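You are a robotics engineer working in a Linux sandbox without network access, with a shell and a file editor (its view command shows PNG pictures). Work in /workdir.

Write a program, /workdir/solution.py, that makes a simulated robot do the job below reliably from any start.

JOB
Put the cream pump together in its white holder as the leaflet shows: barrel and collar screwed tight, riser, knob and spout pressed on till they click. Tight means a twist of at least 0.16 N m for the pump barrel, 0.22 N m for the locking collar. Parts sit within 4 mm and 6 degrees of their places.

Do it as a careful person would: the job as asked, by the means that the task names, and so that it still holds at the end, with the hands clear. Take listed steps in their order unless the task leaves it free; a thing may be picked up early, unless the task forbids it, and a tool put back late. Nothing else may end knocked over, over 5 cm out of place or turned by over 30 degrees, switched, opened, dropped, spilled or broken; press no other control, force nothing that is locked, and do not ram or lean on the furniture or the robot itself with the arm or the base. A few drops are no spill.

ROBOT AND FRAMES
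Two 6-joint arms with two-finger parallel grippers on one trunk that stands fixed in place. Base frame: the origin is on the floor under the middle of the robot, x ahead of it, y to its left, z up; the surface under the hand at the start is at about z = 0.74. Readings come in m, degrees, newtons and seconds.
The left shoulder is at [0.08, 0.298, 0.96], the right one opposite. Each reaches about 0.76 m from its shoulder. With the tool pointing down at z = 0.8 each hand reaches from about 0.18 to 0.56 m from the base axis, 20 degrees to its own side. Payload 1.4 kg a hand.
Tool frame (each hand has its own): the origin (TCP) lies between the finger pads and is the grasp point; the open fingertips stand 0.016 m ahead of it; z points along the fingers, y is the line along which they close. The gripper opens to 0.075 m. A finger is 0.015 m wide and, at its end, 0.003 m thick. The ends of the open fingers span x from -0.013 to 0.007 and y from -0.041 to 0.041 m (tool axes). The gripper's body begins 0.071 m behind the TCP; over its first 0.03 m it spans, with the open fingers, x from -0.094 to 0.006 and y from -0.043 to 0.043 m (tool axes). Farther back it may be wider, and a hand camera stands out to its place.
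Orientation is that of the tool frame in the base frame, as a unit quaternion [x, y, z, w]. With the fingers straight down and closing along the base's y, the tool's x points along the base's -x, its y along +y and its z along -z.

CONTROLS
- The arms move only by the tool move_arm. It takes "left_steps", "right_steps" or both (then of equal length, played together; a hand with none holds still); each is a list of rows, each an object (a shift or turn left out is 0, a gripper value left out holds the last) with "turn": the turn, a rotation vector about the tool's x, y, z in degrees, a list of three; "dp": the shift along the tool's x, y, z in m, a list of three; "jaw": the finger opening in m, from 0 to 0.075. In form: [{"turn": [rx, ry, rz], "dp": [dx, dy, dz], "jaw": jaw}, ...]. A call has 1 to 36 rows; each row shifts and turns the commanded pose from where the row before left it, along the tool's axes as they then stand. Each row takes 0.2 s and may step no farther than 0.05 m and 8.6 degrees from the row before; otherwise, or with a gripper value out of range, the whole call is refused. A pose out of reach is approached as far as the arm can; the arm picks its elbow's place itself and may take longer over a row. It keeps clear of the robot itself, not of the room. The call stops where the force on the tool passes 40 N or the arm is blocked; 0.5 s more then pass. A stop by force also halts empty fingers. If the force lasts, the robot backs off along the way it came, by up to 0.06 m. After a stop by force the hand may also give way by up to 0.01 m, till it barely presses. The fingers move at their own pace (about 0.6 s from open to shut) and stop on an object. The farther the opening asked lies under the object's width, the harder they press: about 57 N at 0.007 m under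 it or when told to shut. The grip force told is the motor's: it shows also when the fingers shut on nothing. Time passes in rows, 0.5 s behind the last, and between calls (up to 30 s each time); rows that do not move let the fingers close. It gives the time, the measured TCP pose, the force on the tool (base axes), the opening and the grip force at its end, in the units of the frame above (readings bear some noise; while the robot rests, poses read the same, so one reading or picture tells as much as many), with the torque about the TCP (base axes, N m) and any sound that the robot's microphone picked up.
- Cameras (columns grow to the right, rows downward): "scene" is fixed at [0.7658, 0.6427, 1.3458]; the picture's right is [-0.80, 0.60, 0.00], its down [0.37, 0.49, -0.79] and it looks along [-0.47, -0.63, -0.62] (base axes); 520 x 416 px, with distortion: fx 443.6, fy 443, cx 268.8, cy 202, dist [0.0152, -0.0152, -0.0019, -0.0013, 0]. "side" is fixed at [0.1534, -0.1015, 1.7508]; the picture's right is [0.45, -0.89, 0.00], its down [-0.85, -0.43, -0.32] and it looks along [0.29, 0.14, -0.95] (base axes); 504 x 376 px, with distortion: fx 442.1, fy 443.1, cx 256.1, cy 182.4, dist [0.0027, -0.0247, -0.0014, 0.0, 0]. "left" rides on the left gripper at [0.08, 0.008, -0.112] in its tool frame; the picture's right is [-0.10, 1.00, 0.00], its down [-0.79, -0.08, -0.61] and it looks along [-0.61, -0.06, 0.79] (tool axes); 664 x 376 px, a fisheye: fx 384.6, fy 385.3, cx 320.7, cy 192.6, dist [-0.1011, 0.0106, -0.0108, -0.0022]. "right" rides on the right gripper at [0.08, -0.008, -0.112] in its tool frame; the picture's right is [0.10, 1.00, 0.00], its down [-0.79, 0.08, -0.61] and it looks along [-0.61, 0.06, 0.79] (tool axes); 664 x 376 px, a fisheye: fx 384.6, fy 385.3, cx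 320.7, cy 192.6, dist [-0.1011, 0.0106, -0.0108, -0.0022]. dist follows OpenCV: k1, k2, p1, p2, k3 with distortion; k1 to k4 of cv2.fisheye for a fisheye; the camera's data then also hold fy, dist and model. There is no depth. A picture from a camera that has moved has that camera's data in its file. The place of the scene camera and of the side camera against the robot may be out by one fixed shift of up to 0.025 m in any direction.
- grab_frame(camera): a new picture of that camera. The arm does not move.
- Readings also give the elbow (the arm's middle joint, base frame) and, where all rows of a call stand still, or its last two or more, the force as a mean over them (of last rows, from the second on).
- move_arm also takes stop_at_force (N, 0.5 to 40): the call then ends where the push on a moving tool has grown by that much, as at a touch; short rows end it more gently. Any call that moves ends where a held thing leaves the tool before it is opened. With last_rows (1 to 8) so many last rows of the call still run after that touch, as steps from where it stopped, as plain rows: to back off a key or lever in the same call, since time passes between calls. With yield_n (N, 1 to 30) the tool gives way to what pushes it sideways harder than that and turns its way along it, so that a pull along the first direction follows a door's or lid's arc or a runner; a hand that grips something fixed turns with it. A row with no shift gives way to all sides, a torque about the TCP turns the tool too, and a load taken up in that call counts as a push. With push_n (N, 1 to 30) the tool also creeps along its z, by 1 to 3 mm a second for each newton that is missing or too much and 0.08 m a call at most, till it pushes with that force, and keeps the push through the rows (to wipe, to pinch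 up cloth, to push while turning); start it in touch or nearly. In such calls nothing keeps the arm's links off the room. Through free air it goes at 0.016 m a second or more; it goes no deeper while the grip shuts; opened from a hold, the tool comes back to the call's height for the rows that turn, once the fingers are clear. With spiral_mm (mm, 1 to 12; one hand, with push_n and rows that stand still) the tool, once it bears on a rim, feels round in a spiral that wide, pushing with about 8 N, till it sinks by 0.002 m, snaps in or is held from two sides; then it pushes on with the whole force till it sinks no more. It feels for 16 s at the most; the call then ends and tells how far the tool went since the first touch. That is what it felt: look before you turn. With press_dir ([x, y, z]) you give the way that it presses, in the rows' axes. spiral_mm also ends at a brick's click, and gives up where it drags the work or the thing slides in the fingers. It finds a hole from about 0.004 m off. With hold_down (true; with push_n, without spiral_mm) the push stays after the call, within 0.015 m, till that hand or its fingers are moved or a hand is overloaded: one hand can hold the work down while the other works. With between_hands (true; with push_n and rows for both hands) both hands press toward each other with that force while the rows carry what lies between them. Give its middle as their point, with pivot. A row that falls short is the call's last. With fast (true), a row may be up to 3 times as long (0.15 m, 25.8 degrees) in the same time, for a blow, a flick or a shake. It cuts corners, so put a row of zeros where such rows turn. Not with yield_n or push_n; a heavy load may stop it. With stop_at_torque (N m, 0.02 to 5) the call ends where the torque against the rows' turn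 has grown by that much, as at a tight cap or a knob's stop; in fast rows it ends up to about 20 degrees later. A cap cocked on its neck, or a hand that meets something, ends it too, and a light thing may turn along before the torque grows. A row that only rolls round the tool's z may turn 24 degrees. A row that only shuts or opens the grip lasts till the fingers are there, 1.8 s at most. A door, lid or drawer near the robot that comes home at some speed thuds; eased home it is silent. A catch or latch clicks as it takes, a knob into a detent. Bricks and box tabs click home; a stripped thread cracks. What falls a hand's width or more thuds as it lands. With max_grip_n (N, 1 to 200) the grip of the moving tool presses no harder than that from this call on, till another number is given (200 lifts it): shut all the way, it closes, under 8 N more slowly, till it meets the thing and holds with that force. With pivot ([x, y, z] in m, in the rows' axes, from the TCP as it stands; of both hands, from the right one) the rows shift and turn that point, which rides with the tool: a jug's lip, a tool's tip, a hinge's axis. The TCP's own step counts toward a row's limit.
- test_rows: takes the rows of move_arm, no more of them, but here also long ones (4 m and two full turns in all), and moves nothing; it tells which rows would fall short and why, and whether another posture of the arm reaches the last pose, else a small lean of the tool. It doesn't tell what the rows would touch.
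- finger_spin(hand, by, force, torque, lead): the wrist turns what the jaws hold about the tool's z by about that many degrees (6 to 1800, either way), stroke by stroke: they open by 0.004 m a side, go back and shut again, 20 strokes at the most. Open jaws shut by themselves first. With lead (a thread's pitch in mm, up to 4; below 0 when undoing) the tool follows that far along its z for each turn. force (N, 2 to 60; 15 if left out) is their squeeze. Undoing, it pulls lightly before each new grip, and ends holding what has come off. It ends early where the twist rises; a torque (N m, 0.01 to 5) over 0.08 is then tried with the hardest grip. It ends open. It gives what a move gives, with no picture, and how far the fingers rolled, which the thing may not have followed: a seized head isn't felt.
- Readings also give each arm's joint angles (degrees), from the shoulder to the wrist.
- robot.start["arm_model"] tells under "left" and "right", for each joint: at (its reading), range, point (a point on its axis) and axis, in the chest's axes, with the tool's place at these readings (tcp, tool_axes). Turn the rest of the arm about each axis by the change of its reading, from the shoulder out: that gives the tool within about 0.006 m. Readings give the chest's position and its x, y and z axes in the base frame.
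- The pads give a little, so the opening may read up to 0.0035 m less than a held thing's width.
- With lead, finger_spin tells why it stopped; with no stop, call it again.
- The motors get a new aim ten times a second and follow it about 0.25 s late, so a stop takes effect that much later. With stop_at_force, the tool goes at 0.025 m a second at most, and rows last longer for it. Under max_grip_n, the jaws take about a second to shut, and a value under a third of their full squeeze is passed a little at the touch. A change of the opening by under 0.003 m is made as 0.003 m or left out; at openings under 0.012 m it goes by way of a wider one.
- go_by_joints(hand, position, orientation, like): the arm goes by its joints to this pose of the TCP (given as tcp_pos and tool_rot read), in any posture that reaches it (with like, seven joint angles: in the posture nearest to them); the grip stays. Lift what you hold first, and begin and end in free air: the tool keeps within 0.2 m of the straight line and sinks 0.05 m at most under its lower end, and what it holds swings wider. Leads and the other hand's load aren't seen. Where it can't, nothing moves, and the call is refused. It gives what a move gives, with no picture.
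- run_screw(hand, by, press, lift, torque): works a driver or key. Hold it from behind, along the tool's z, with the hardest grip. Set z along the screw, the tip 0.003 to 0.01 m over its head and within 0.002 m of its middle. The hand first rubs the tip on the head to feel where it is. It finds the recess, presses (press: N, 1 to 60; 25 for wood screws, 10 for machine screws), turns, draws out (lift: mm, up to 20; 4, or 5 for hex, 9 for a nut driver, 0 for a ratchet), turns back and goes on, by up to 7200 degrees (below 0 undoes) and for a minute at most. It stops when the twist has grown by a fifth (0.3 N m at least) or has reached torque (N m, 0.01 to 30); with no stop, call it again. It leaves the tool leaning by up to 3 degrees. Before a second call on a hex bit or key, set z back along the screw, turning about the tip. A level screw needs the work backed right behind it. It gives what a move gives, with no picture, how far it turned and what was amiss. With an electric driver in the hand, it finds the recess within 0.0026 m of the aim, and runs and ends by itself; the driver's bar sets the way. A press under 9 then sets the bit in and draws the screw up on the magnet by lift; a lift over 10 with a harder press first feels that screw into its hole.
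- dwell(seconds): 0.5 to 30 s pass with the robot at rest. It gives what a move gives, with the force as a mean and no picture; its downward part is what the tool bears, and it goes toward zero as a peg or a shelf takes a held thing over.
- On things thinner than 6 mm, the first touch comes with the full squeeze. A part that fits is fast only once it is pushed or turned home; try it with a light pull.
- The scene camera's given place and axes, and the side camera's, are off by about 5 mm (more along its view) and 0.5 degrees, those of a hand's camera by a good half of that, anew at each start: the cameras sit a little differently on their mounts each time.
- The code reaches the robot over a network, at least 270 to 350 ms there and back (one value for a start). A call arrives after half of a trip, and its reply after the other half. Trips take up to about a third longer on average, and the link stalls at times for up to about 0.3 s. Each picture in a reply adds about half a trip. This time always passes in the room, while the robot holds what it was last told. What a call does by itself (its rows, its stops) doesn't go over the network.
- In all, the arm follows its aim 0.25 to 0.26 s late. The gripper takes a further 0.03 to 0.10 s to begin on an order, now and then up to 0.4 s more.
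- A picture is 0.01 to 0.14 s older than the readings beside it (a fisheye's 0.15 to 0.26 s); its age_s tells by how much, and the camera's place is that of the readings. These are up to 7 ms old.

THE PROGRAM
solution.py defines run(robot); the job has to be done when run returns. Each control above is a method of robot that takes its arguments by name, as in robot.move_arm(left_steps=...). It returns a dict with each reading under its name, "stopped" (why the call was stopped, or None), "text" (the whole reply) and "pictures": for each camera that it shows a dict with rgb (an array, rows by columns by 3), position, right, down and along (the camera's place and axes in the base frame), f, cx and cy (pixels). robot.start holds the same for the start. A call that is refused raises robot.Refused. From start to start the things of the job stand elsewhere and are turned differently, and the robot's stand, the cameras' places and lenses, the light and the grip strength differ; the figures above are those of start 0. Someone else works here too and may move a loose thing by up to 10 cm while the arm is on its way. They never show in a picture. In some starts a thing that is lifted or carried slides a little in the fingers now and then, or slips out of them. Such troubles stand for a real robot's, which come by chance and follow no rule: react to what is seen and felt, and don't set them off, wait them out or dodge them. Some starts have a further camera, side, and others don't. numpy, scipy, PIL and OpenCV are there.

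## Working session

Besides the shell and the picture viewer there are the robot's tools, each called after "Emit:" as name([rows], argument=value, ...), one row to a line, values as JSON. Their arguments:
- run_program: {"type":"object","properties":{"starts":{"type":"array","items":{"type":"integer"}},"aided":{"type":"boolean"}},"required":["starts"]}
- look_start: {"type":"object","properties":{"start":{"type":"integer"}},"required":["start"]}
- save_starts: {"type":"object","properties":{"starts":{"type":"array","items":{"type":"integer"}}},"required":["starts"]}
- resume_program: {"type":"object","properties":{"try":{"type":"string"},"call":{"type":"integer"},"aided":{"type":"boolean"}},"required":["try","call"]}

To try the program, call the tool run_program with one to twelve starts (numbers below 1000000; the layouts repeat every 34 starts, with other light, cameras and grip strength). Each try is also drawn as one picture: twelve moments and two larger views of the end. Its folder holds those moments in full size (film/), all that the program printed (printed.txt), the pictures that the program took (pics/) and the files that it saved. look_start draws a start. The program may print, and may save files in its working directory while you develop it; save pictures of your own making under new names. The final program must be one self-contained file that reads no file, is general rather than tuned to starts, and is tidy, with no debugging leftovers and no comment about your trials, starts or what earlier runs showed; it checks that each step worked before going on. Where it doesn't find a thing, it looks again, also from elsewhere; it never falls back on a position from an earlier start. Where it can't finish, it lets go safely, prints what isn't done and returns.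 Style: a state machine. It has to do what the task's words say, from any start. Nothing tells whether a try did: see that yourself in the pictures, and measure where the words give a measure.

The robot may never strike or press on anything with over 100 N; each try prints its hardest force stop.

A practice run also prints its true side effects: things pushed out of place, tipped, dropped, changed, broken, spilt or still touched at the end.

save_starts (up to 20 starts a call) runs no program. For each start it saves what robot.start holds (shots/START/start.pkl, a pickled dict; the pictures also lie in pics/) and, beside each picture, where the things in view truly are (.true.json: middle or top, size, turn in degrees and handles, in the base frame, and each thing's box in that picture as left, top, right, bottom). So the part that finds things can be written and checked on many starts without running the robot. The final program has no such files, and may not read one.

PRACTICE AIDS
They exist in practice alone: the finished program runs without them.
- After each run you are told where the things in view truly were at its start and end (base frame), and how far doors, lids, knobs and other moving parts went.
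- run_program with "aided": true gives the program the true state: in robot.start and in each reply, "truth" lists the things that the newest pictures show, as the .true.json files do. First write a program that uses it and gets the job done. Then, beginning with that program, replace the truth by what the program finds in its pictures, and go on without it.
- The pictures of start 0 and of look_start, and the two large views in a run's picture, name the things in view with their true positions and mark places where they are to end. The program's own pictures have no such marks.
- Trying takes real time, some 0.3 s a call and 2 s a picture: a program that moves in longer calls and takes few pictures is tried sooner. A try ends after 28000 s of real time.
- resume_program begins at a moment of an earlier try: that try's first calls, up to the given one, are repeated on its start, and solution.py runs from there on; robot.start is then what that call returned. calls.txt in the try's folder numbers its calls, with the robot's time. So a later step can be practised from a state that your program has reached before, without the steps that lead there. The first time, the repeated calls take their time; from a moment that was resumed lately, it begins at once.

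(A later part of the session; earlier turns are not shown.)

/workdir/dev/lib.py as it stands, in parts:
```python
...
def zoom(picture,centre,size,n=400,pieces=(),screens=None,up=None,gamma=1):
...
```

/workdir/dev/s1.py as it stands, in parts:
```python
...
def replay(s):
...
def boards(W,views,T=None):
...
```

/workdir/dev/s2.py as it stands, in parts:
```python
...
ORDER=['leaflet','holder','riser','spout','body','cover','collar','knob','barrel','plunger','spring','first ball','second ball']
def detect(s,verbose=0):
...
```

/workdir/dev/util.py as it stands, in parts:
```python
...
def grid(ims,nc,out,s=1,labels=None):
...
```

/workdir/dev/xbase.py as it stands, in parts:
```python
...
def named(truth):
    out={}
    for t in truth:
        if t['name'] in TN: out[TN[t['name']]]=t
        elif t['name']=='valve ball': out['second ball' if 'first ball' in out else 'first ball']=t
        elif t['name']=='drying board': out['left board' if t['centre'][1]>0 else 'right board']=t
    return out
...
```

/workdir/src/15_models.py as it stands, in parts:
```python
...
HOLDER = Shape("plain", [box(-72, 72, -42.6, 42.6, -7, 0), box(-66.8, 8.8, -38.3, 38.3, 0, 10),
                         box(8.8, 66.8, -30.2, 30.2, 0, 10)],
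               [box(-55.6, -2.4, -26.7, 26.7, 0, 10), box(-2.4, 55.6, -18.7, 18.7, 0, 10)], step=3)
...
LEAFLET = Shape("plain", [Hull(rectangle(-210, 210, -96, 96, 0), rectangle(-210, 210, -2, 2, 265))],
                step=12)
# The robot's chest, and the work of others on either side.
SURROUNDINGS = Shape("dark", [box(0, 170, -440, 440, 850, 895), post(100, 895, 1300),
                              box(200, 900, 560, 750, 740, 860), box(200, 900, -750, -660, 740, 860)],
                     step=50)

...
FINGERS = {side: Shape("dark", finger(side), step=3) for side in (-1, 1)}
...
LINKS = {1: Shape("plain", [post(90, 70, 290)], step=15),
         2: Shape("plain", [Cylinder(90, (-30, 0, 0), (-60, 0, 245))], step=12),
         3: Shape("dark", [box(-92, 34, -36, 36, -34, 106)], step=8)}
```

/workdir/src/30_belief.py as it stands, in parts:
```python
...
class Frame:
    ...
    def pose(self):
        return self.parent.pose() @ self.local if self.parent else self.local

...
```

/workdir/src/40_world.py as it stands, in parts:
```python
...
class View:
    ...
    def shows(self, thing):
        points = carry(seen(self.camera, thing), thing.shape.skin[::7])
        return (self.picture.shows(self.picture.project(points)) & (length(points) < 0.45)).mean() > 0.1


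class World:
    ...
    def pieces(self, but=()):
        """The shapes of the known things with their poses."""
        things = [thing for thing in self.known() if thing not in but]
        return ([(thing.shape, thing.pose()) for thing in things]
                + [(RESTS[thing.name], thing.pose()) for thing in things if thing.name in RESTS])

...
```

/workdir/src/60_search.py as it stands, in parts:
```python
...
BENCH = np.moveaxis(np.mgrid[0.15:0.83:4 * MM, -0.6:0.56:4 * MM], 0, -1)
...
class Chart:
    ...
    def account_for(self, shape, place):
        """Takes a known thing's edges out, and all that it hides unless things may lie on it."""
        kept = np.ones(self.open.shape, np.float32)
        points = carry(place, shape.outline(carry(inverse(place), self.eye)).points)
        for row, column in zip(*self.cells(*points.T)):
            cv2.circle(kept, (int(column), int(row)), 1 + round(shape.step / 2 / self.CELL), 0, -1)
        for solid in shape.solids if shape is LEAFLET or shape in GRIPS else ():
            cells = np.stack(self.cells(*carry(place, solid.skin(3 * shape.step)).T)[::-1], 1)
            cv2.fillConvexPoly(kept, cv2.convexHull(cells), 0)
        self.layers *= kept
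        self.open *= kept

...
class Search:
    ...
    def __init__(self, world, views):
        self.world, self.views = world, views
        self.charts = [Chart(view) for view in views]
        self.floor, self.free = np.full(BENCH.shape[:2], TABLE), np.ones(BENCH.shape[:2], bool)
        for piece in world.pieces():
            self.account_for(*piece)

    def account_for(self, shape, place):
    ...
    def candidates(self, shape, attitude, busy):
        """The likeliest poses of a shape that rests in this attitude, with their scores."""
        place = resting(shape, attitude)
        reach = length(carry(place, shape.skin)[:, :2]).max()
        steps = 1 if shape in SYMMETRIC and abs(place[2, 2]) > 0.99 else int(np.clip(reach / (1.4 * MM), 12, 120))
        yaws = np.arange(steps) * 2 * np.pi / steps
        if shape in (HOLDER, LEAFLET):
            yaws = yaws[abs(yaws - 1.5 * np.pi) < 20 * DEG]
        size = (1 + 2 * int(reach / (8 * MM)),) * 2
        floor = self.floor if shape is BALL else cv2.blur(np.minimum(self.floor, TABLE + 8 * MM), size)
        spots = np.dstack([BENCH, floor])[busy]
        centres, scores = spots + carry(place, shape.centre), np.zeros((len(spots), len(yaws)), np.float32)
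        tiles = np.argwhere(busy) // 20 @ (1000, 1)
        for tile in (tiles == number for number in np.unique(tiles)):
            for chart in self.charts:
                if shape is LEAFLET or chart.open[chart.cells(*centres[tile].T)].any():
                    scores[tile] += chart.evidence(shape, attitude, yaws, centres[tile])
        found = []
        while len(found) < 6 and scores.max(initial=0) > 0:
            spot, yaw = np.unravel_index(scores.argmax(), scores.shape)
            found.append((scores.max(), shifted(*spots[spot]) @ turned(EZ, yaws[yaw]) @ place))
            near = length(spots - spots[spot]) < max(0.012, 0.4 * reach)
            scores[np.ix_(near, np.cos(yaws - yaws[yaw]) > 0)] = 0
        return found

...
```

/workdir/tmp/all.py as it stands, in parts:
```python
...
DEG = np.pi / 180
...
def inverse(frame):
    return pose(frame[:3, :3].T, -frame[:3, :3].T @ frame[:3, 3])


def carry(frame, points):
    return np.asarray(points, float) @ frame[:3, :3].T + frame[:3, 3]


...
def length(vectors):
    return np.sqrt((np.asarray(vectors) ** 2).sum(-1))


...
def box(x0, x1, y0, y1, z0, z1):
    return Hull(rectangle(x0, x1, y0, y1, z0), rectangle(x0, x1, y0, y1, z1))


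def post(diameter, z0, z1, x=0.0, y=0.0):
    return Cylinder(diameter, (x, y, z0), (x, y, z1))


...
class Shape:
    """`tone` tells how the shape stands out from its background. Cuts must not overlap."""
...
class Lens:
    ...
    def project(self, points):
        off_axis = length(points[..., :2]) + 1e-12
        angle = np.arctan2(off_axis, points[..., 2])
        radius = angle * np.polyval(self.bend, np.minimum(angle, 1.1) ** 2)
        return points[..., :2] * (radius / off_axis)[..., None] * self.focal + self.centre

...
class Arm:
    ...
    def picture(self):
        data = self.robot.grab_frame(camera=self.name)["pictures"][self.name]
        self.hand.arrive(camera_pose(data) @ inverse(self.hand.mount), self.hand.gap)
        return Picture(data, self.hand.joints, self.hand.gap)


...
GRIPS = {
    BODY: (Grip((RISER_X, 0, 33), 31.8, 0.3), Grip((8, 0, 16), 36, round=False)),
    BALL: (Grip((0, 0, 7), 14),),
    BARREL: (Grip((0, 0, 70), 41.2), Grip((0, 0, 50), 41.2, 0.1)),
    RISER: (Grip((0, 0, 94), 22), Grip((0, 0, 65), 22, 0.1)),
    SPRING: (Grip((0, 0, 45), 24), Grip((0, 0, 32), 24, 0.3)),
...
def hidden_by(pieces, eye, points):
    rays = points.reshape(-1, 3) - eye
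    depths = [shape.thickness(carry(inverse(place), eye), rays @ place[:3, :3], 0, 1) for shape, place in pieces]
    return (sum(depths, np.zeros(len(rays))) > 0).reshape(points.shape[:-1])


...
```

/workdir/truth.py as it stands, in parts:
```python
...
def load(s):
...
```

```bash
cd /workdir && for f in dev/x4.py dev/x5.py dev/sv.py dev/s1.py dev/s2.py dev/lib.py dev/view.py dev/fake.py dev/x3.py dev/xb.py; do echo "#### $f"; cat $f; done; ls dev truth.py 2>/dev/null; cat truth.py dev/truth.py 2>/dev/null
```

```text
#### dev/x4.py
def experiment(robot):
    c=resume(robot,'028_start0/snap_knob_hover.pkl'); T=c.things
    finish(c,robot,c.arms[1],'knob'); freeze(c,'knob')
    for n in ('spout',):
        arm=hover(c,robot,n); freeze(c,n+'_hover')
        finish(c,robot,arm,n); freeze(c,n)
#### dev/x5.py
def experiment(robot):
    c=Cell(robot)
    LOG.append(('start',0,{**{k:v for k,v in robot.start.items() if k!='pictures'},'pictures':{n:{**p,'rgb':cv2.imencode('.png',p['rgb'])[1]} for n,p in robot.start['pictures'].items() if n in('left','right')}}))
    for arm in c.arms:
        h=arm.hand; arm.jaws(0.014); arm.picture()
        for q in SURVEY:
            arm.follow(joint_line(h.posture(),q*(h.side,1,1,1,h.side,h.side))); arm.picture()
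        arm.follow(joint_line(h.posture(),arm.parking))
#### dev/sv.py
from lib import *
STARTS=[1,3,5,7,8,10,11,14,18,21,24,31]
def dec(p): return {**p,'rgb':cv2.imdecode(p['rgb'],1)}
def survey_log(s):
    "start dict, list of (camera name, picture data, gap)"
    L=pickle.load(open(glob.glob(f'/workdir/runs/03[0-9]_start{s}/log.pkl')[0],'rb')); st=next(e[2] for e in L if e[0]=='start'); st['pictures']={n:dec(p) for n,p in st['pictures'].items()}
    out=[]; r=st
    for e in L:
        if e[0]!='call': continue
        if e[2]=='grab_frame': n=e[3]['camera']; out.append((n,dec(e[4]['pictures'][n]),r[n+'_finger_gap']))
        else: r=e[4]
    return st,out
if __name__=='__main__':
    st,P=survey_log(int(sys.argv[1])); grid([p[1]['rgb'] for p in P[1:9]+P[10:]],4,'/workdir/tmp/a.png',0.75)
#### dev/s1.py
from sv import *
def replay(s):
    st,P=survey_log(s); W=World(st); views=[]
    for n,h in W.hands.items(): W.match_fingers(h,Picture(st['pictures'][n],h.joints,h.gap))
    for i,(n,d,gap) in enumerate(P):
        h=W.hands[n]
        if i==9: l=W.hands['left']; l.arrive(l.nominal.forward(np.array([10,-12,108,66,0,0])*DEG),gap)
        h.arrive(camera_pose(d)@inverse(h.mount),gap); p=Picture(d,h.joints,gap)
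        if i%9==0: W.match_fingers(h,p)
        else: views.append(View(W,h,p).keep())
    return W,views
def boards(W,views,T=None):
    B=find_boards(views)
    for n,b in zip(('left board','right board'),B):
        th=W.things[n]; th.reset(None,b); th.doubt((0.02,0.02,5),(15,15,0.05)); th.known=True
    out=[]
    amount=lambda v:sum(len(seen_outline(v.picture,BOARD,seen(v.camera,t),v.robot)) for t in W.known())
    for v in sorted(views,key=amount,reverse=True):
        ts=[t for t in W.known() if v.shows(t)]
        if ts: out+=['%s%.2f'%(v.hand.name[0],max(W.match([(v,t) for t in ts],v.wobble()),key=lambda f:f.expected).share)]
    return B,out
if __name__=='__main__':
  for s in map(int,sys.argv[1].split(',')) if len(sys.argv)>1 else STARTS:
    t0=time.time(); W,views=replay(s); T=named(load(s)); t1=time.time(); B,out=boards(W,views)
    print(s,'%.1f %.1f'%(t1-t0,time.time()-t1),' '.join(out))
    for n,b in zip(('left board','right board'),B):
        if n in T: e=lambda p:np.r_[(p[:2,3]-T[n]['centre'][:2])*1e3,wrapped(heading(p[:3,0])-T[n]['yaw']*DEG)/DEG].round(1); print('   ',e(b),e(W.things[n].pose()),end='')
    print()
#### dev/s2.py
from s1 import *
ORDER=['leaflet','holder','riser','spout','body','cover','collar','knob','barrel','plunger','spring','first ball','second ball']
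def detect(s,verbose=0):
    W,views=replay(s); T=named(load(s)); boards(W,views); t0=time.time(); S=Search(W,views); line=[]; tt=[time.time()-t0]
    for n in ORDER:
        th=W.things[n]; b=W.things['right board'].pose(); t0=time.time()
        hints={'riser':[b@shifted(0,0.05,0)],'spout':[b@shifted(0.075,0.075,0.016)]}.get(n,[])
        S.find(th,hints); tt.append(time.time()-t0)
        def err(p):
            if n not in T: return '%s%.0f'%(p[:2,3].round(3),heading(p[:3,0])/DEG)
            e=min((length(carry(p,th.shape.centre)-T[m]['centre']) for m in (('first ball','second ball') if 'ball' in n else (n,)) if m in T))*1e3
            return '%.0f/%.0f'%(e,angle_between(p[:3,2],EZ)/DEG)+('' if th.shape in SYMMETRIC and abs(p[2,2])>.7 else '/%.0f'%(wrapped(heading(p[:3,2 if th.shape in SYMMETRIC else 0])-T[n]['yaw']*DEG)/DEG))
        R=sorted(S.report,key=lambda r:-r[2][0])
        if verbose: print('%-11s %.1fs'%(n,tt[-1]),n in T and T[n]['tilt'],err(th.pose()) if th.known else 'NONE','::',' | '.join('%.0f %.0f %.2f %s'%(sc,*m,err(p)) for sc,p,m in R[:4]))
        line.append('%s %s(%.0f:%.0f %.2f)'%(n[:4],err(th.pose()) if th.known else 'NONE',*([r[2][0] for r in R]+[0,0])[:2],R[0][2][1] if R else 0))
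    print(s,'%.0fs'%sum(tt),'' if verbose else ' '.join(line)); return W,views,S
if __name__=='__main__':
  for s in map(int,sys.argv[1].split(',')): detect(s,len(sys.argv)>2)
#### dev/lib.py
import glob,sys,pickle,time,os
sys.path.insert(0,'/workdir'); sys.path.insert(0,'/workdir/dev')
os.environ.setdefault('OMP_NUM_THREADS','1'); os.environ.setdefault('OPENBLAS_NUM_THREADS','1')
open('/workdir/tmp/all.py','w').write(''.join(open(_f).read() for _f in sorted(glob.glob('/workdir/src/*.py')))); exec(compile(open('/workdir/tmp/all.py').read(),'/workdir/tmp/all.py','exec'))
from util import grid,crop
from truth import load
np.set_printoptions(precision=3,suppress=True,linewidth=170)
def start_of(s): return pickle.load(open(f'/workdir/shots/{s%34}/start.pkl','rb'))
def arrive(W,e):
    "feed a log entry's readings to the hands; returns hand, picture"
    for n,h in W.hands.items():
        if n==e['cam']: tool=camera_pose(e['pic'])@inverse(h.mount)
        else: tool=pose(Rotation.from_quat(e['r'][n+'_tool_rot']).as_matrix(),e['r'][n+'_tcp_pos'])
        h.arrive(tool,e['r'][n+'_finger_gap'])
    h=W.hands[e['cam']]; return h,Picture(e['pic'],h.joints,h.gap)
def zoom(picture,centre,size,n=400,pieces=(),screens=None,up=None,gamma=1):
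    "pinhole crop round a camera-frame point with outlines of (shape, relative) drawn"
    D=length(centre); z=centre/D; x=unit(np.cross(z,up)) if up is not None else unit(np.cross(EY,z)); R=np.c_[x,np.cross(z,x),z]; f=n*D/size
    X,Y=np.meshgrid(np.arange(n)-n/2,np.arange(n)-n/2); u=picture.project(np.stack([X/f,Y/f,np.ones_like(X)],-1)@R.T).astype(np.float32)
    im=cv2.remap(picture.rgb,u[...,0],u[...,1],cv2.INTER_CUBIC)
    if gamma!=1: im=(255*(im/255.)**gamma).astype(np.uint8)
    for sh,rel in pieces:
        o=seen_outline(picture,sh,rel,[s for s in (screens or []) if not (s[0] is sh and np.allclose(s[1],rel,atol=2e-2))])
        P=carry(rel,o.points)@R
        for p,out in zip(P[:,:2]/P[:,2:]*f+n/2,o.outer): cv2.circle(im,tuple(np.clip(p*16,-9999,99999).round().astype(int)),14,(0,255,0) if out else (255,0,255),-1,cv2.LINE_AA,4)
    return im
TN={'valve body':'body','pump barrel':'barrel','riser tube':'riser','return spring':'spring','pump plunger':'plunger','cover plate':'cover','locking collar':'collar','pump knob':'knob','pump spout':'spout'}
def named(truth):
    out={}
    for t in truth:
        if t['name'] in TN: out[TN[t['name']]]=t
        elif t['name']=='valve ball': out['second ball' if 'first ball' in out else 'first ball']=t
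        elif t['name']=='drying board': out['left board' if t['centre'][1]>0 else 'right board']=t
    return out
def fit_outline(p,sh,rel,prior,scr):
    f,=fit_outlines(p,[(sh,rel,scr)],prior); return f if f.expected>1 else None
def rel(a,b): return to_twist(inverse(a)@b)/spread(1,1)
#### dev/view.py
"view.py RUN call[,call..] [thing|-] [size]: overlays of logged fits (red=before, green/magenta=after)"
from lib import *
def loadlog(run):
    d=glob.glob(f'/workdir/runs/{run}*')[0]; return pickle.load(open(d+'/log.pkl','rb'))
def picture_at(L,n):
    e=next(e for e in L if e[0]=='call' and e[1]==n); cam,p=next(iter(e[4]['pictures'].items()))
    return Picture({**p,'rgb':cv2.imdecode(p['rgb'],1)},None,None)
def draw(L,n,focus=None,size=None,px=480,plain=False):
    p=picture_at(L,n); F=[e for e in L if e[0]=='fit' and e[1]==n]
    lab=f'{n} '+' '.join(f'{e[3][:6]}:{e[6]:.2f}' for e in F)
    if not F: return p.rgb,lab
    hand=inverse(F[0][8])@F[0][10]; scr=[(PALM,hand)]+[(FINGERS[s],hand@shifted(y=s*F[0][9]/2)) for s in (-1,1)]
    e=next((e for e in F if e[3]==focus),F[-1]); sh=SHAPES[e[3]]
    if focus=='-':
        im=cv2.resize(p.rgb,None,fx=1.4,fy=1.4,interpolation=cv2.INTER_CUBIC)
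        for e in F:
            o=seen_outline(p,SHAPES[e[3]],e[5],scr)
            for u in (p.project(carry(e[5],o.points))+.5)*1.4-.5: cv2.circle(im,tuple((u*16).astype(int)),12,(0,255,0) if e[6]>0.4 else (255,0,0),-1,cv2.LINE_AA,4)
        return im,lab
    return zoom(p,carry(e[5],sh.centre),size or sh.radius*2.3,px,[] if plain else [(SHAPES[f[3]],f[5]) for f in F],scr+[(SHAPES[f[3]],f[5]) for f in F],F[0][8][2,:3],0.7),lab
if __name__=='__main__':
    L=loadlog(sys.argv[1]); focus=sys.argv[3] if len(sys.argv)>3 else None; size=float(sys.argv[4]) if len(sys.argv)>4 else None
    R=[draw(L,int(n.rstrip('p')),focus,size,plain=n.endswith('p')) for n in sys.argv[2].split(',')]
    grid([r[0] for r in R],2 if focus=='-' else 4,'/workdir/tmp/a.png',1,[r[1] for r in R])
#### dev/fake.py
"kinematic stand-in for the robot (blank pictures) to catch code errors"
import sys,pickle,numpy as np; sys.path.insert(0,'/workdir'); sys.path.insert(0,'/workdir/dev')
import solution as S
from truth import load
from scipy.spatial.transform import Rotation as R
class Fake:
    class Refused(Exception): pass
    def __init__(s,n):
        s.start=pickle.load(open(f'/workdir/shots/{n}/start.pkl','rb')); s.start['truth']=load(n); W=S.World(s.start)
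        s.T={k:h.reading for k,h in W.hands.items()}; s.M={k:h.mount for k,h in W.hands.items()}; s.gap={k:.075 for k in s.T}; s.shut=0.0318
    def r(s):
        o=dict(stopped=None,text='')
        for k,T in s.T.items(): o.update({k+'_tcp_pos':T[:3,3],k+'_tool_rot':R.from_matrix(T[:3,:3]).as_quat(),k+'_finger_gap':s.gap[k],k+'_force':[0,0,0],k+'_wrist_torque':[0,0,0],k+'_finger_force':0})
        return o
    def move_arm(s,**k):
        for h in s.T:
            for row in k.get(h+'_steps',[]):
                assert np.linalg.norm(row['dp'])<=0.05 and np.linalg.norm(row['turn'])<=8.6
                s.T[h]=s.T[h]@S.from_twist(np.r_[np.radians(row['turn']),row['dp']])
                if 'jaw' in row: s.gap[h]=row['jaw'] or s.gap[h]-0.013
        return s.r()
    def dwell(s,**k): return s.r()
    def grab_frame(s,camera):
        p=dict(s.start['pictures'][camera]); C=s.T[camera]@s.M[camera]; p.update(position=C[:3,3],right=C[:3,0],down=C[:3,1],along=C[:3,2],rgb=np.random.randint(100,104,p['rgb'].shape).astype(np.uint8))
        return dict(pictures={camera:p},text='',truth=s.start['truth'])
if __name__=='__main__':
    import os; os.chdir('/workdir/tmp'); S.run(Fake(int(sys.argv[1])))
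#### dev/x3.py
def experiment(robot):
    c=Cell(robot); aid(c,robot.truth); T=c.things; H=T['holder']; body=T['body']
    H.reset(None,shifted(0.487,0.001,0.747)@turned(EZ,-90*DEG)); H.doubt((.02,.02,1),(1.5,1.5,.5)); H.known=True
    for n,t in T.items():
        if 'board' in n: t.doubt((0,0,.5),(1,1,0))
    T['leaflet'].reset(None,shifted(0.77,0.115,0.74)@turned(EZ,-86*DEG)); T['leaflet'].known=True
    survey(c,robot); freeze(c,'survey')
    seat=shifted(z=MM); arm,goal=bring(c,body,H.pose()@seat)
    c.watch(arm.partner,carry(goal,box(-55,55,-26,26,10,30).corners/1),[body,H])
    align(c,arm,body,H,seat,0.013); feel(arm,body,H,seat,0.009); cmd(arm,(0,0,-0.006),step=0.002); sunk(arm,body,H,seat,'end ')
    let_go(c,arm,H,seat); both_look(c,H,body); tr(robot,'body'); arm.partner.park(); freeze(c,'body')
    for name,x,top,z in (('first ball',BARREL_X,30.4,14),('second ball',RISER_X,41.5,8)):
        ball=T[name]; arm,goal=bring(c,ball,body.pose()@shifted(x*MM,0,top*MM+0.003),0.02); seat=seat_of(body,goal)@shifted(z=-0.003)
        align(c,arm,ball,body,seat,0.001,2,False); sunk(arm,ball,body,seat)
        let_go(c,arm,body,shifted(x*MM,0,z*MM)); c.look(arm,body); tr(robot,'ball')
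    freeze(c,'balls')
    barrel=T['barrel']; arm,goal=bring(c,barrel,body.pose()@shifted(BARREL_X*MM,0,0.0202),0.035); seat=seat_of(body,goal)
    c.watch(arm.partner,ring(goal,20,0,60),[body,barrel,H])
    align(c,arm,barrel,body,seat,0.014); tr(robot,'barrel','body'); freeze(c,'barrel_hover')
#### dev/xb.py
import pickle
def thaw(path,G):
    class U(pickle.Unpickler):
        def persistent_load(s,k): return G[k]
        def find_class(s,m,n): return G[n] if n in G and not m.startswith(('numpy','builtins')) else super().find_class(m,n)
    return U(open(path,'rb')).load()
truth.py

dev:
base.py
cal1.py
cal2.py
calm.py
e1.py
e2.py
e3.py
fake.py
free.py
hooks.py
lib.py
moves.py
plot.py
refine.py
reg.py
replay.py
s1.py
s2.py
show.py
sv.py
t1.py
t10.py
t11.py
t12.py
t13.py
t14.py
t15.py
t16.py
t17.py
t18.py
t19.py
t2.py
t20.py
t21.py
t22.py
t23.py
t24.py
t25.py
t26.py
t27.py
t28.py
t3.py
t4.py
t5.py
t6.py
t7.py
t8.py
t9.py
util.py
v1.py
view.py
x1.py
x2.py
x3.py
x4.py
x5.py
xb.py
xbase.py
import json,glob,os
PARTS=['valve body','valve ball','pump barrel','riser tube','return spring','pump plunger','cover plate','locking collar','pump knob','pump spout']
def load(s):
    T={}
    for c in ['scene','side','left','right']:
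        f=f'/workdir/shots/{s}/pics/000_{c}.true.json'
        if os.path.exists(f):
            for t in json.load(open(f))['things']:
                T[(t['name'],tuple(t['centre']))]=t
    return [T[k] for k in sorted(T)]
```

```bash
cd /workdir/dev && (python s2.py 1,3,5,7,8,10 > ../tmp/d1.txt 2>&1 &) ; sleep 3; python s2.py 11,14,18,21,24,31 > ../tmp/d2.txt 2>&1; sleep 10; cat ../tmp/d1.txt ../tmp/d2.txt
```

```text
11 46s leaf [ 0.677 -0.099]-89(99:48 0.59) hold [ 0.387 -0.099]-90(269:0 0.67) rise 5/1(72:71 0.69) spou 4/0/-0(32:-8 0.64) body 2/0/0(81:-24 0.71) cove 7/7/1(137:69 0.68) coll 3/0(35:24 0.65) knob 5/0(20:7 0.73) barr 2/90/-179(36:14 0.48) plun 1/96/125(75:21 0.70) spri 1/0(12:-9 0.58) firs 106/0(5:2 0.51) seco 316/0(3:2 0.43)
14 49s leaf [ 0.757 -0.11 ]-84(39:38 0.78) hold [ 0.439 -0.098]-90(185:0 0.62) rise 6/1(42:42 0.64) spou 7/2/1(28:-7 0.63) body 3/0/0(125:0 0.72) cove 3/0/1(114:55 0.63) coll 4/0(29:25 0.67) knob 3/0(28:8 0.67) barr 3/90/1(48:26 0.54) plun 3/0(58:0 0.70) spri 2/0(10:0 0.46) firs 118/0(6:2 0.62) seco 356/0(2:1 0.40)
18 54s leaf [0.742 0.026]-90(81:0 0.80) hold [0.438 0.   ]-90(315:0 0.66) rise 5/1(39:39 0.65) spou 1/1/0(45:1 0.62) body 3/10/-1(91:-1 0.61) cove 1/1/-0(112:53 0.55) coll 4/0(34:24 0.67) knob 1/2(33:13 0.78) barr 3/90/-1(26:-0 0.43) plun 1/1(54:8 0.60) spri 3/90/-90(26:24 0.54) firs 3/0(12:5 0.75) seco 142/0(5:5 0.56)
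21 47s leaf [ 0.666 -0.195]-98(78:36 0.57) hold [ 0.386 -0.151]-90(186:0 0.61) rise 5/1(34:34 0.54) spou 4/2/0(22:-1 0.56) body 2/0/0(95:0 0.69) cove 5/2/0(57:23 0.57) coll 5/0(45:36 0.65) knob 6/0(25:7 0.64) barr 4/89/-90(52:24 0.56) plun 2/1(52:11 0.57) spri 3/90/-90(32:31 0.62) firs 4/0(9:5 0.62) seco 2/0(5:3 0.52)
24 42s leaf [0.645 0.131]-96(86:0 0.53) hold [0.386 0.001]-91(198:0 0.54) rise 6/1(44:44 0.64) spou 5/1/-0(41:-6 0.58) body 3/6/-1(91:0 0.61) cove 6/0/-0(159:84 0.68) coll 3/0(44:37 0.63) knob 3/0(32:2 0.70) barr 2/91/-73(30:16 0.46) plun 9/93/-55(7:4 0.38) spri 4/90/-90(9:9 0.45) firs 164/0(4:2 0.46) seco 3/0(2:0 0.38)
31 42s leaf [ 0.711 -0.024]-96(99:0 0.78) hold [ 0.385 -0.048]-90(210:0 0.57) rise 7/0(51:51 0.70) spou 6/2/-0(40:0 0.58) body 3/7/-1(70:-20 0.63) cove 5/8/-0(120:56 0.71) coll 5/4(23:22 0.51) knob 6/1(21:3 0.68) barr 5/90/0(90:39 0.66) plun 3/0(13:11 0.43) spri 2/0(12:1 0.45) firs 3/0(11:3 0.69) seco 257/0(5:3 0.57)
```

```bash
cd /workdir/dev && sleep 20; cat ../tmp/d1.txt; python - <<'E'
from sv import *
for s in range(34):
    T=load(s)
    print(s,[ (np.round(t['centre'],3).tolist()) for t in T if t['name']=='valve ball'],[(np.round(t['centre'][:2],3).tolist(),round(t['yaw'])) for t in T if t['name']=='drying board' and t['centre'][1]>0])
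E
```

```text
1 62s leaf [0.153 0.14 ]-90(62:58 0.56) hold [0.489 0.004]-90(299:0 0.66) rise 3/1(50:49 0.71) spou 0/0/-0(43:11 0.65) body 3/6/0(61:-5 0.58) cove 1/5/-0(143:73 0.68) coll 1/0(44:30 0.70) knob 2/1(30:23 0.81) barr 2/90/-0(87:48 0.66) plun 5/0(23:16 0.62) spri 3/1(14:1 0.55) firs 3/0(9:6 0.64) seco 3/0(6:5 0.51)
3 45s leaf [0.152 0.135]-90(72:67 0.58) hold [0.489 0.052]-90(216:0 0.60) rise 3/0(34:33 0.61) spou 1/2/-0(39:-3 0.62) body 7/0/-1(54:12 0.74) cove 2/0/0(135:75 0.66) coll 1/0(59:46 0.70) knob 1/0(28:6 0.60) barr 3/93/-90(26:8 0.46) plun 2/0(69:20 0.60) spri 4/0(7:-0 0.47) firs 168/0(4:1 0.48) seco 127/0(3:3 0.39)
5 45s leaf [ 0.69 -0.17]-93(67:0 0.61) hold [ 0.386 -0.098]-89(214:0 0.59) rise 7/1(59:59 0.68) spou 6/1/0(28:1 0.60) body 5/7/1(76:0 0.66) cove 3/0/-0(112:58 0.58) coll 5/0(41:37 0.70) knob 8/1(29:17 0.78) barr 3/90/-0(87:45 0.66) plun 438/0(22:19 0.48) spri 441/0(2:-1 0.34) firs 2/0(8:5 0.60) seco 175/0(5:3 0.54)
7 56s leaf [0.155 0.336]-90(65:62 0.62) hold [ 0.489 -0.099]-90(250:0 0.66) rise 4/1(41:41 0.65) spou 3/1/-0(29:2 0.63) body 1/1/0(129:0 0.76) cove 2/1/0(173:79 0.71) coll 4/0(37:29 0.69) knob 3/2(35:17 0.82) barr 2/90/-0(85:49 0.62) plun 2/0(55:22 0.62) spri 1/90/90(36:34 0.65) firs 143/0(4:3 0.49) seco 2/0(2:2 0.40)
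8 48s leaf [ 0.677 -0.024]-87(112:0 0.73) hold [ 0.389 -0.048]-90(233:0 0.60) rise 6/0(48:47 0.67) spou 7/1/-1(28:-4 0.65) body 4/0/0(96:0 0.73) cove 4/9/-1(140:79 0.70) coll 6/5(28:22 0.59) knob 4/3(38:38 0.79) barr 3/95/89(35:14 0.50) plun 4/97/-83(54:32 0.70) spri 0/0(20:0 0.55) firs 240/0(7:6 0.61) seco 4/0(6:4 0.62)
10 39s leaf [ 0.704 -0.021]-84(117:41 0.72) hold [0.388 0.001]-90(246:0 0.59) rise 4/0(44:44 0.65) spou 2/1/-0(35:-8 0.57) body 2/9/-1(103:-12 0.63) cove 5/1/0(91:41 0.66) coll 3/0(55:45 0.71) knob 5/11(17:6 0.51) barr 2/90/-0(22:13 0.42) plun 2/0(53:17 0.63) spri 4/0(10:-6 0.48) firs 136/0(7:6 0.55) seco 179/0(7:5 0.53)
0 [[0.406, 0.387, 0.747], [0.53, 0.302, 0.755]] [([0.448, 0.245], -90)]
1 [[0.297, 0.274, 0.747], [0.352, 0.359, 0.755]] [([0.441, 0.262], -88)]
2 [[0.389, 0.223, 0.755], [0.43, 0.278, 0.755]] [([0.367, 0.232], -100)]
3 [[0.451, 0.115, 0.764], [0.507, 0.213, 0.755]] [([0.448, 0.295], -90)]
4 [[0.35, 0.054, 0.747], [0.518, 0.042, 0.747]] [([0.334, 0.188], -84)]
5 [[0.344, 0.016, 0.747], [0.49, 0.073, 0.747]] [([0.348, 0.145], -90)]
6 [[0.453, 0.293, 0.747], [0.517, -0.005, 0.747]] []
7 [[0.393, 0.19, 0.755], [0.411, 0.109, 0.755]] [([0.455, 0.145], -91)]
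8 [[0.214, 0.234, 0.747], [0.399, -0.014, 0.755]] [([0.372, 0.182], -95)]
9 [[0.435, -0.055, 0.755], [0.556, 0.242, 0.747]] [([0.396, 0.196], -79)]
10 [[0.224, 0.274, 0.755], [0.372, 0.19, 0.755]] [([0.307, 0.277], -87)]
11 [[0.395, -0.069, 0.755], [0.4, 0.186, 0.755]] [([0.419, 0.164], -76)]
12 [[0.53, 0.259, 0.755], [0.583, 0.31, 0.747]] []
13 [[0.346, 0.206, 0.747], [0.358, 0.29, 0.747]] [([0.515, 0.175], -84)]
14 [[0.41, 0.132, 0.755], [0.442, 0.107, 0.755]] [([0.382, 0.158], -94)]
15 [[0.418, 0.119, 0.755], [0.5, 0.324, 0.747]] [([0.398, 0.195], -90)]
16 [[0.242, -0.067, 0.747], [0.479, 0.302, 0.747]] [([0.334, 0.135], -87)]
17 [[0.299, 0.068, 0.747], [0.632, 0.009, 0.747]] [([0.398, 0.245], -90)]
18 [[0.281, 0.341, 0.747], [0.476, 0.137, 0.755]] [([0.398, 0.245], -90)]
19 [[0.451, 0.092, 0.747], [0.56, 0.136, 0.747]] [([0.448, 0.245], -90)]
20 [[0.285, 0.158, 0.755], [0.321, 0.036, 0.755]] []
21 [[0.231, -0.037, 0.747], [0.473, 0.064, 0.747]] []
22 [[0.451, 0.302, 0.755], [0.544, 0.338, 0.755]] []
23 [[0.566, 0.232, 0.755], [0.581, 0.291, 0.755]] [([0.489, 0.244], -94)]
24 [[0.296, 0.282, 0.755], [0.367, 0.197, 0.755]] [([0.378, 0.251], -92)]
25 [[0.442, 0.075, 0.755], [0.446, 0.167, 0.755]] [([0.348, 0.195], -90)]
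26 [[0.392, 0.056, 0.747], [0.589, 0.254, 0.747]] [([0.427, 0.261], -97)]
27 [[0.407, 0.342, 0.747], [0.516, 0.053, 0.747]] [([0.348, 0.195], -90)]
28 [[0.394, 0.215, 0.755], [0.402, 0.286, 0.755]] [([0.462, 0.27], -88)]
29 [[0.524, 0.245, 0.755], [0.628, 0.19, 0.747]] [([0.462, 0.254], -109)]
30 [[0.322, -0.014, 0.747], [0.499, -0.055, 0.747]] [([0.362, 0.142], -97)]
31 [[0.313, 0.028, 0.747], [0.364, -0.054, 0.764]] [([0.367, 0.187], -87)]
32 [[0.37, -0.088, 0.747], [0.43, 0.087, 0.755]] [([0.391, 0.148], -80)]
33 [[0.49, 0.055, 0.747], [0.55, 0.008, 0.747]] [([0.439, 0.231], -94)]
```

```bash
cd /workdir/dev && cat > s3.py <<'E'
from s1 import *
ims=[];labs=[]
for s in map(int,sys.argv[1].split(',')):
    W,views=replay(s); T=named(load(s)); boards(W,views)
    for n in sys.argv[2].split(','):
        n=n.replace('_',' '); c=np.array(T[n]['centre']); k=0
        for v in views:
            p=carry(inverse(v.camera.pose()),c)
            if v.picture.shows(v.picture.project(p),8) and length(p)<0.5 and not hidden_by(v.robot,np.zeros(3),p[None])[0]:
                ims.append(zoom(v.picture,p,float(sys.argv[3]),120,up=v.camera.pose()[2,:3])); labs.append('%d%s %.0f'%(s,n[0],length(p)*100)); k+=1
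grid(ims,14,'/workdir/tmp/a.png',1,labs)
E
python s3.py 1,3,5,7,8,10,11,14,18,21,24,31 first_ball,second_ball 0.05
```

```text
(no output)
```

View /workdir/tmp/a.png

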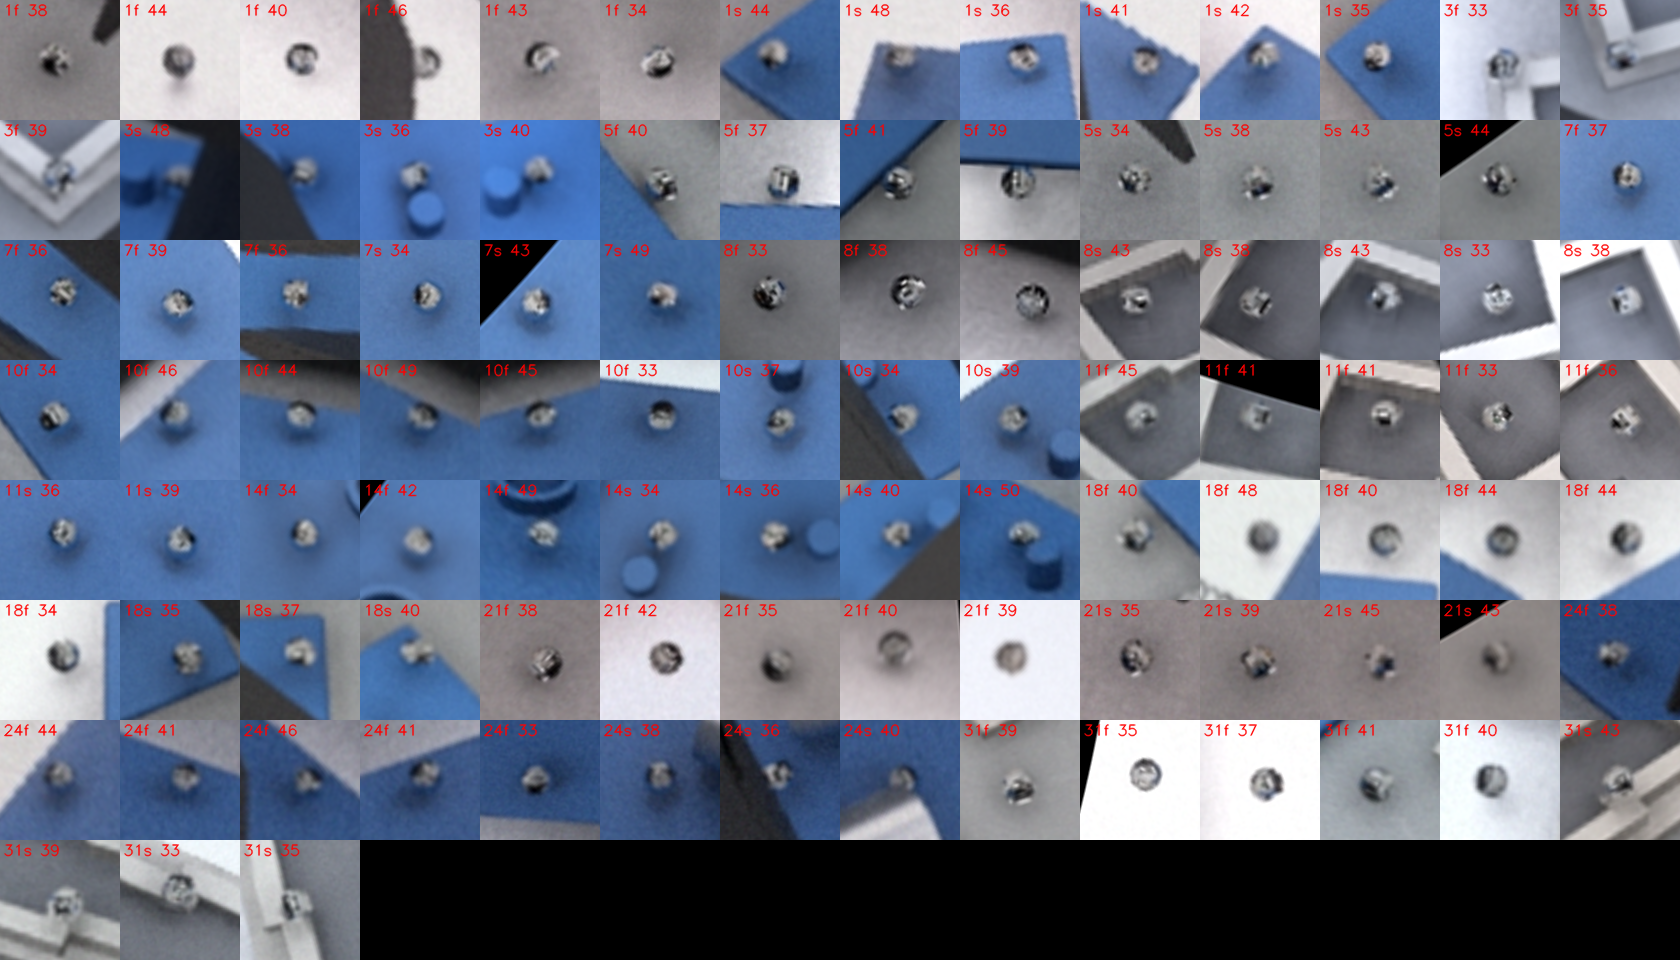

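```bash
cd /workdir/dev && cat > s4.py <<'E'
# cache: survey + detection of all but balls
from s2 import *
import s2
class P(pickle.Pickler):
    def persistent_id(s,o):
        if isinstance(o,Shape):
            for k,v in globals().items():
                if v is o: return k
            for k,v in FINGERS.items():
                if v is o: return 'FINGERS[%d]'%k
            for k,v in LINKS.items():
                if v is o: return 'LINKS[%d]'%k
class U(pickle.Unpickler):
    def persistent_load(s,k): return eval(k)
def cached(s): return U(open(f'/workdir/tmp/det{s}.pkl','rb')).load()
if __name__=='__main__':
  s2.ORDER[:]=s2.ORDER[:-2]
  for s in map(int,sys.argv[1].split(',')):
    W,views,S=detect(s); P(open(f'/workdir/tmp/det{s}.pkl','wb')).dump((W,views))
E
cd /workdir && python - <<'E'
import re
p='src/60_search.py'; s=open(p).read()
s=s.replace("""        if shape in (HOLDER, LEAFLET):
            yaws = yaws[abs(yaws - 1.5 * np.pi) < 20 * DEG]
""","""        if shape in (HOLDER, LEAFLET):
            yaws = yaws[abs(yaws - 1.5 * np.pi) < 20 * DEG]
            busy = busy & (BENCH[..., 0] > 0.2 + reach)
""")
s=s.replace("""        for piece in world.pieces():
            self.account_for(*piece)
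""","""        for piece in [(CHEST, np.eye(4)), *world.pieces()]:
            self.account_for(*piece)
""")
s=s.replace("shape is LEAFLET or shape in GRIPS","shape in (LEAFLET, CHEST, *GRIPS)")
open(p,'w').write(s)
p='src/15_models.py'; s=open(p).read()
s=s.replace('''# The robot's chest, and the work of others on either side.
SURROUNDINGS = Shape("dark", [box(0, 170, -440, 440, 850, 895), post(100, 895, 1300),
                              box(200, 900, 560, 750, 740, 860), box(200, 900, -750, -660, 740, 860)],
                     step=50)''','''CHEST = Shape("dark", [box(0, 170, -440, 440, 850, 895)], step=12)
# The robot's chest and neck, and the work of others on either side.
SURROUNDINGS = Shape("dark", [*CHEST.solids, post(100, 895, 1300), box(200, 900, 560, 750, 740, 860),
                              box(200, 900, -750, -660, 740, 860)], step=50)''')
open(p,'w').write(s)
E
cd dev; python sv.py 5; python -c "
from sv import *
for n,t in named(load(5)).items(): print(n,t['centre'],t['tilt'])
"
```

```text
cover [0.514, -0.097, 0.746] 0
right board [0.321, -0.384, 0.76] 0
left board [0.348, 0.145, 0.752] 0
collar [0.23, -0.191, 0.75] 0
barrel [0.268, -0.052, 0.76] 90
knob [0.248, -0.437, 0.76] 0
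plunger [0.2, 0.249, 0.777] 0
spout [0.376, -0.457, 0.779] 1
spring [0.3, -0.175, 0.767] 0
riser [0.371, -0.382, 0.808] 0
first ball [0.344, 0.016, 0.747] 0
second ball [0.49, 0.073, 0.747] 0
body [0.23, 0.147, 0.766] 7
```

View /workdir/tmp/a.png

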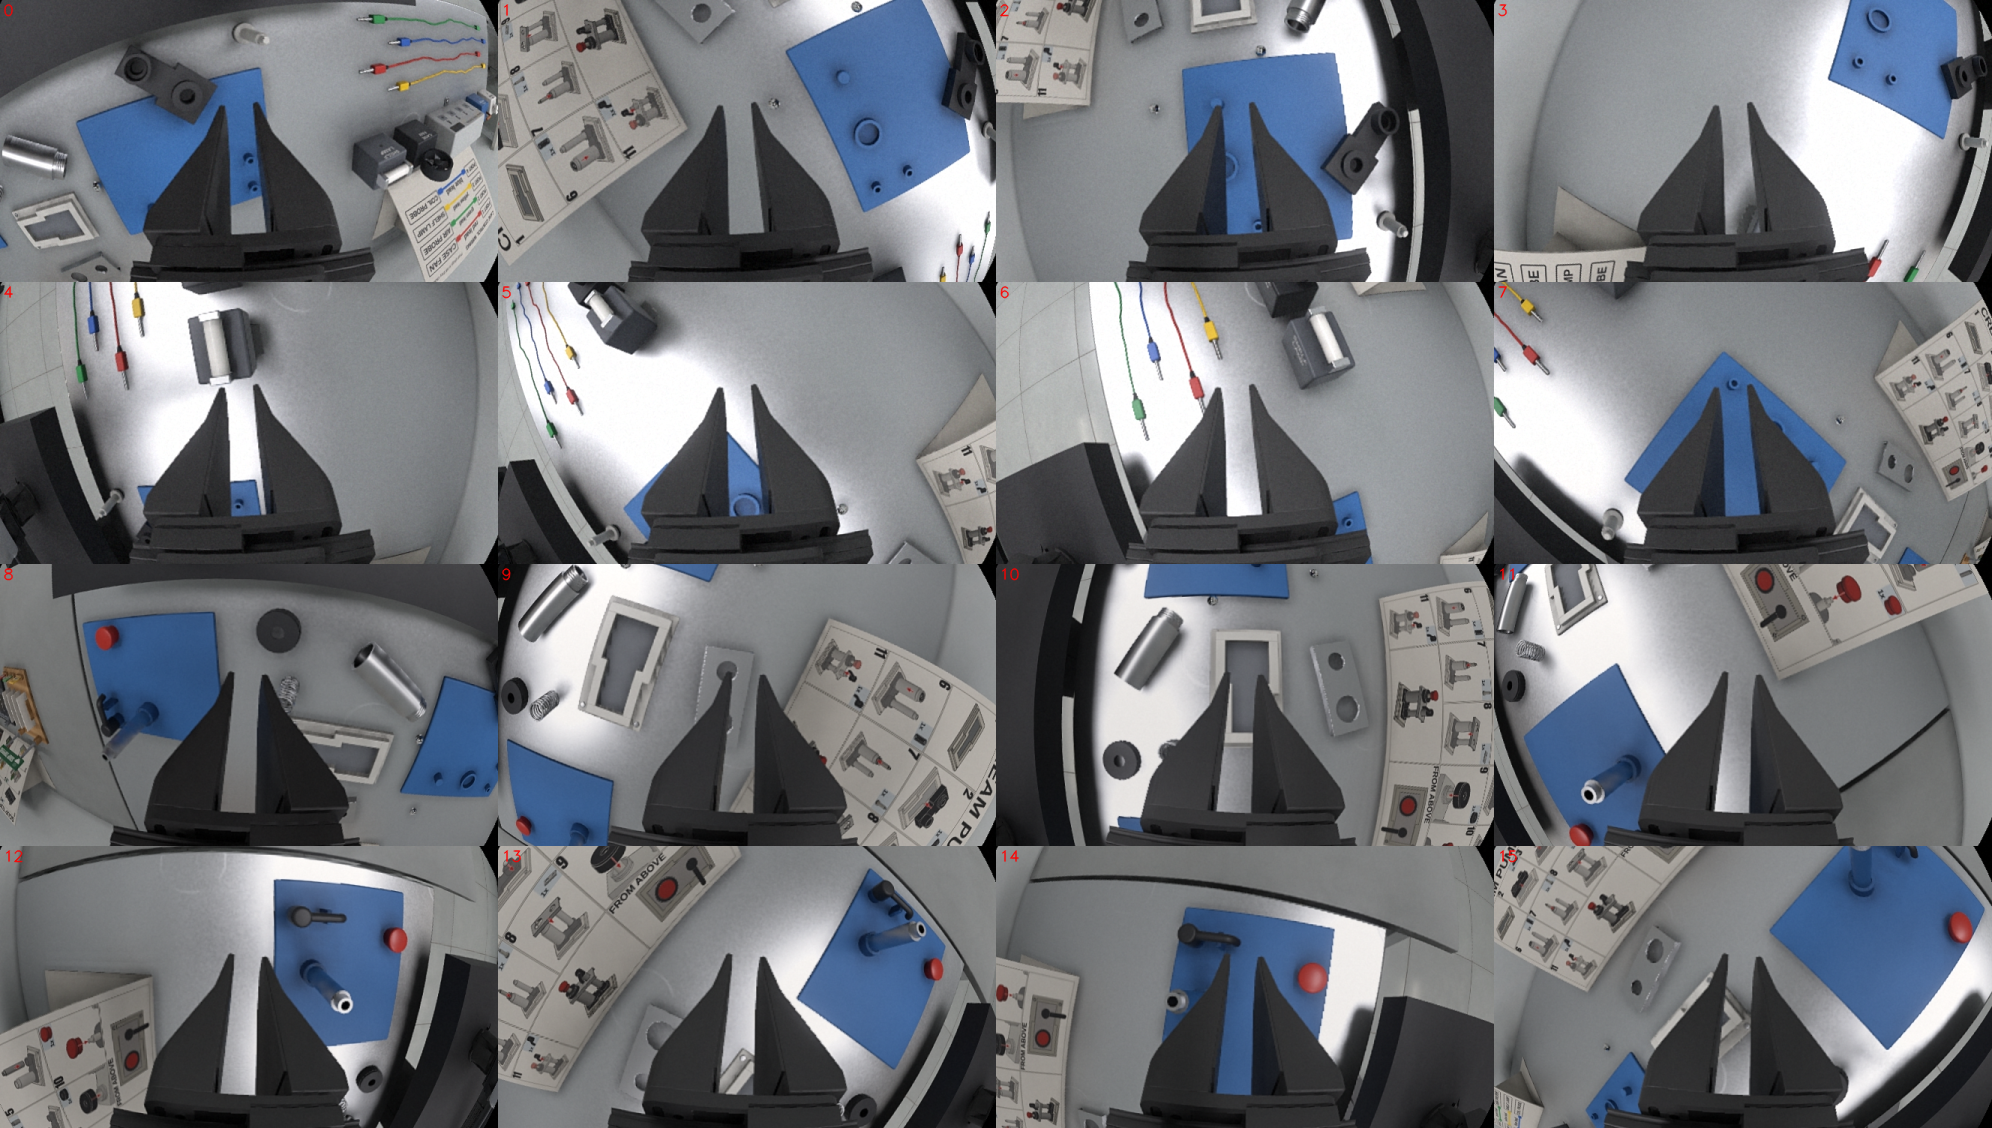

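```bash
cd /workdir/dev && (python s2.py 5 v > ../tmp/d1.txt 2>&1 &) ; sleep 2; python s2.py 24 v; sleep 8; cat ../tmp/d1.txt
```

```text
leaflet     2.9s False [0.645 0.131]-96 :: 140 86 0.53 [0.646 0.132]-96
holder      1.5s False [0.386 0.001]-91 :: 145 198 0.54 [0.386 0.   ]-92
riser       4.2s 0 6/1 :: 25 44 0.64 6/0 | 0 44 0.64 5/0 | 22 14 0.38 207/90/68 | 24 -1 0.29 228/90/-175
spout       5.3s 1 5/1/-0 :: 0 41 0.58 5/0/-0 | 12 -6 0.24 704/90/106 | 11 -9 0.21 716/90/120 | 17 -11 0.19 162/90/26
body        4.0s 6 3/6/-1 :: 97 91 0.61 7/0/-3
cover       3.8s 0 6/0/-0 :: 133 159 0.68 8/0/4 | 94 84 0.50 8/0/-180 | 113 59 0.41 8/180/0 | 95 50 0.39 8/180/-176
collar      1.4s 0 3/0 :: 66 44 0.63 3/0 | 54 37 0.54 6/180
knob        2.3s 0 3/0 :: 48 32 0.70 5/0 | 45 2 0.32 5/180 | 22 -0 0.29 5/77/-59 | 24 -2 0.27 7/77/157
barrel      2.3s 90 2/91/-73 :: 18 30 0.46 3/90/-72 | 17 16 0.39 3/90/108
plunger     2.9s 77 9/93/-55 :: 10 7 0.38 10/96/-57 | 10 4 0.33 322/96/-121 | 7 -0 0.29 318/0 | 10 -1 0.29 334/0
spring      1.2s 90 4/90/-90 :: 15 9 0.45 4/90/-91 | 11 9 0.45 4/90/97 | 11 -6 0.20 857/90/132 | 9 -7 0.18 857/90/-40
first ball  1.2s 0 164/0 :: 9 4 0.46 164/0 | 9 2 0.38 3/0
second ball 0.9s 0 3/0 :: 9 2 0.38 3/0
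24 36s 
leaflet     2.2s False [ 0.69 -0.17]-93 :: 147 67 0.61 [ 0.69  -0.168]-93
holder      1.4s False [ 0.386 -0.098]-89 :: 150 214 0.59 [ 0.386 -0.1  ]-92
riser       3.4s 0 7/1 :: 0 59 0.68 7/0 | 28 59 0.68 6/0 | 30 -3 0.26 754/90/179 | 38 -8 0.22 206/90/179
spout       4.5s 1 6/1/0 :: 0 28 0.60 7/0/0 | 17 1 0.32 958/0/-93 | 15 -8 0.20 957/90/60 | 13 -12 0.21 435/90/34
body        5.0s 7 3/7/0 :: 57 76 0.66 3/0/1
cover       4.9s 0 3/0/-0 :: 110 115 0.59 3/0/-3 | 105 59 0.41 3/180/0 | 78 48 0.42 3/0/-180 | 73 33 0.36 3/180/177
collar      1.8s 0 5/0 :: 66 41 0.70 5/0 | 60 36 0.56 5/180 | 38 -2 0.28 257/180
knob        2.3s 0 8/1 :: 50 29 0.78 7/0 | 48 17 0.52 7/180 | 27 8 0.41 12/77/-70 | 23 8 0.42 9/77/146
barrel      2.1s 90 2/90/-1 :: 54 87 0.66 2/90/-1 | 43 44 0.48 4/90/179
plunger     2.0s 0 438/0 :: 27 22 0.47 440/0 | 26 19 0.59 4/0 | 14 -0 0.29 319/0 | 14 -1 0.28 318/96/142
spring      2.1s 0 441/0 :: 12 1 0.34 443/0 | 8 -1 0.26 438/0 | 12 -7 0.14 172/90/-130 | 13 -8 0.09 529/90/42
first ball  1.9s 0 1/0 :: 8 8 0.60 2/0 | 9 6 0.56 175/0 | 8 4 0.45 1/0 | 6 2 0.43 443/0
second ball 1.8s 0 176/0 :: 9 6 0.57 175/0 | 8 4 0.45 1/0 | 6 2 0.43 443/0 | 7 2 0.42 461/0
5 38s 
```

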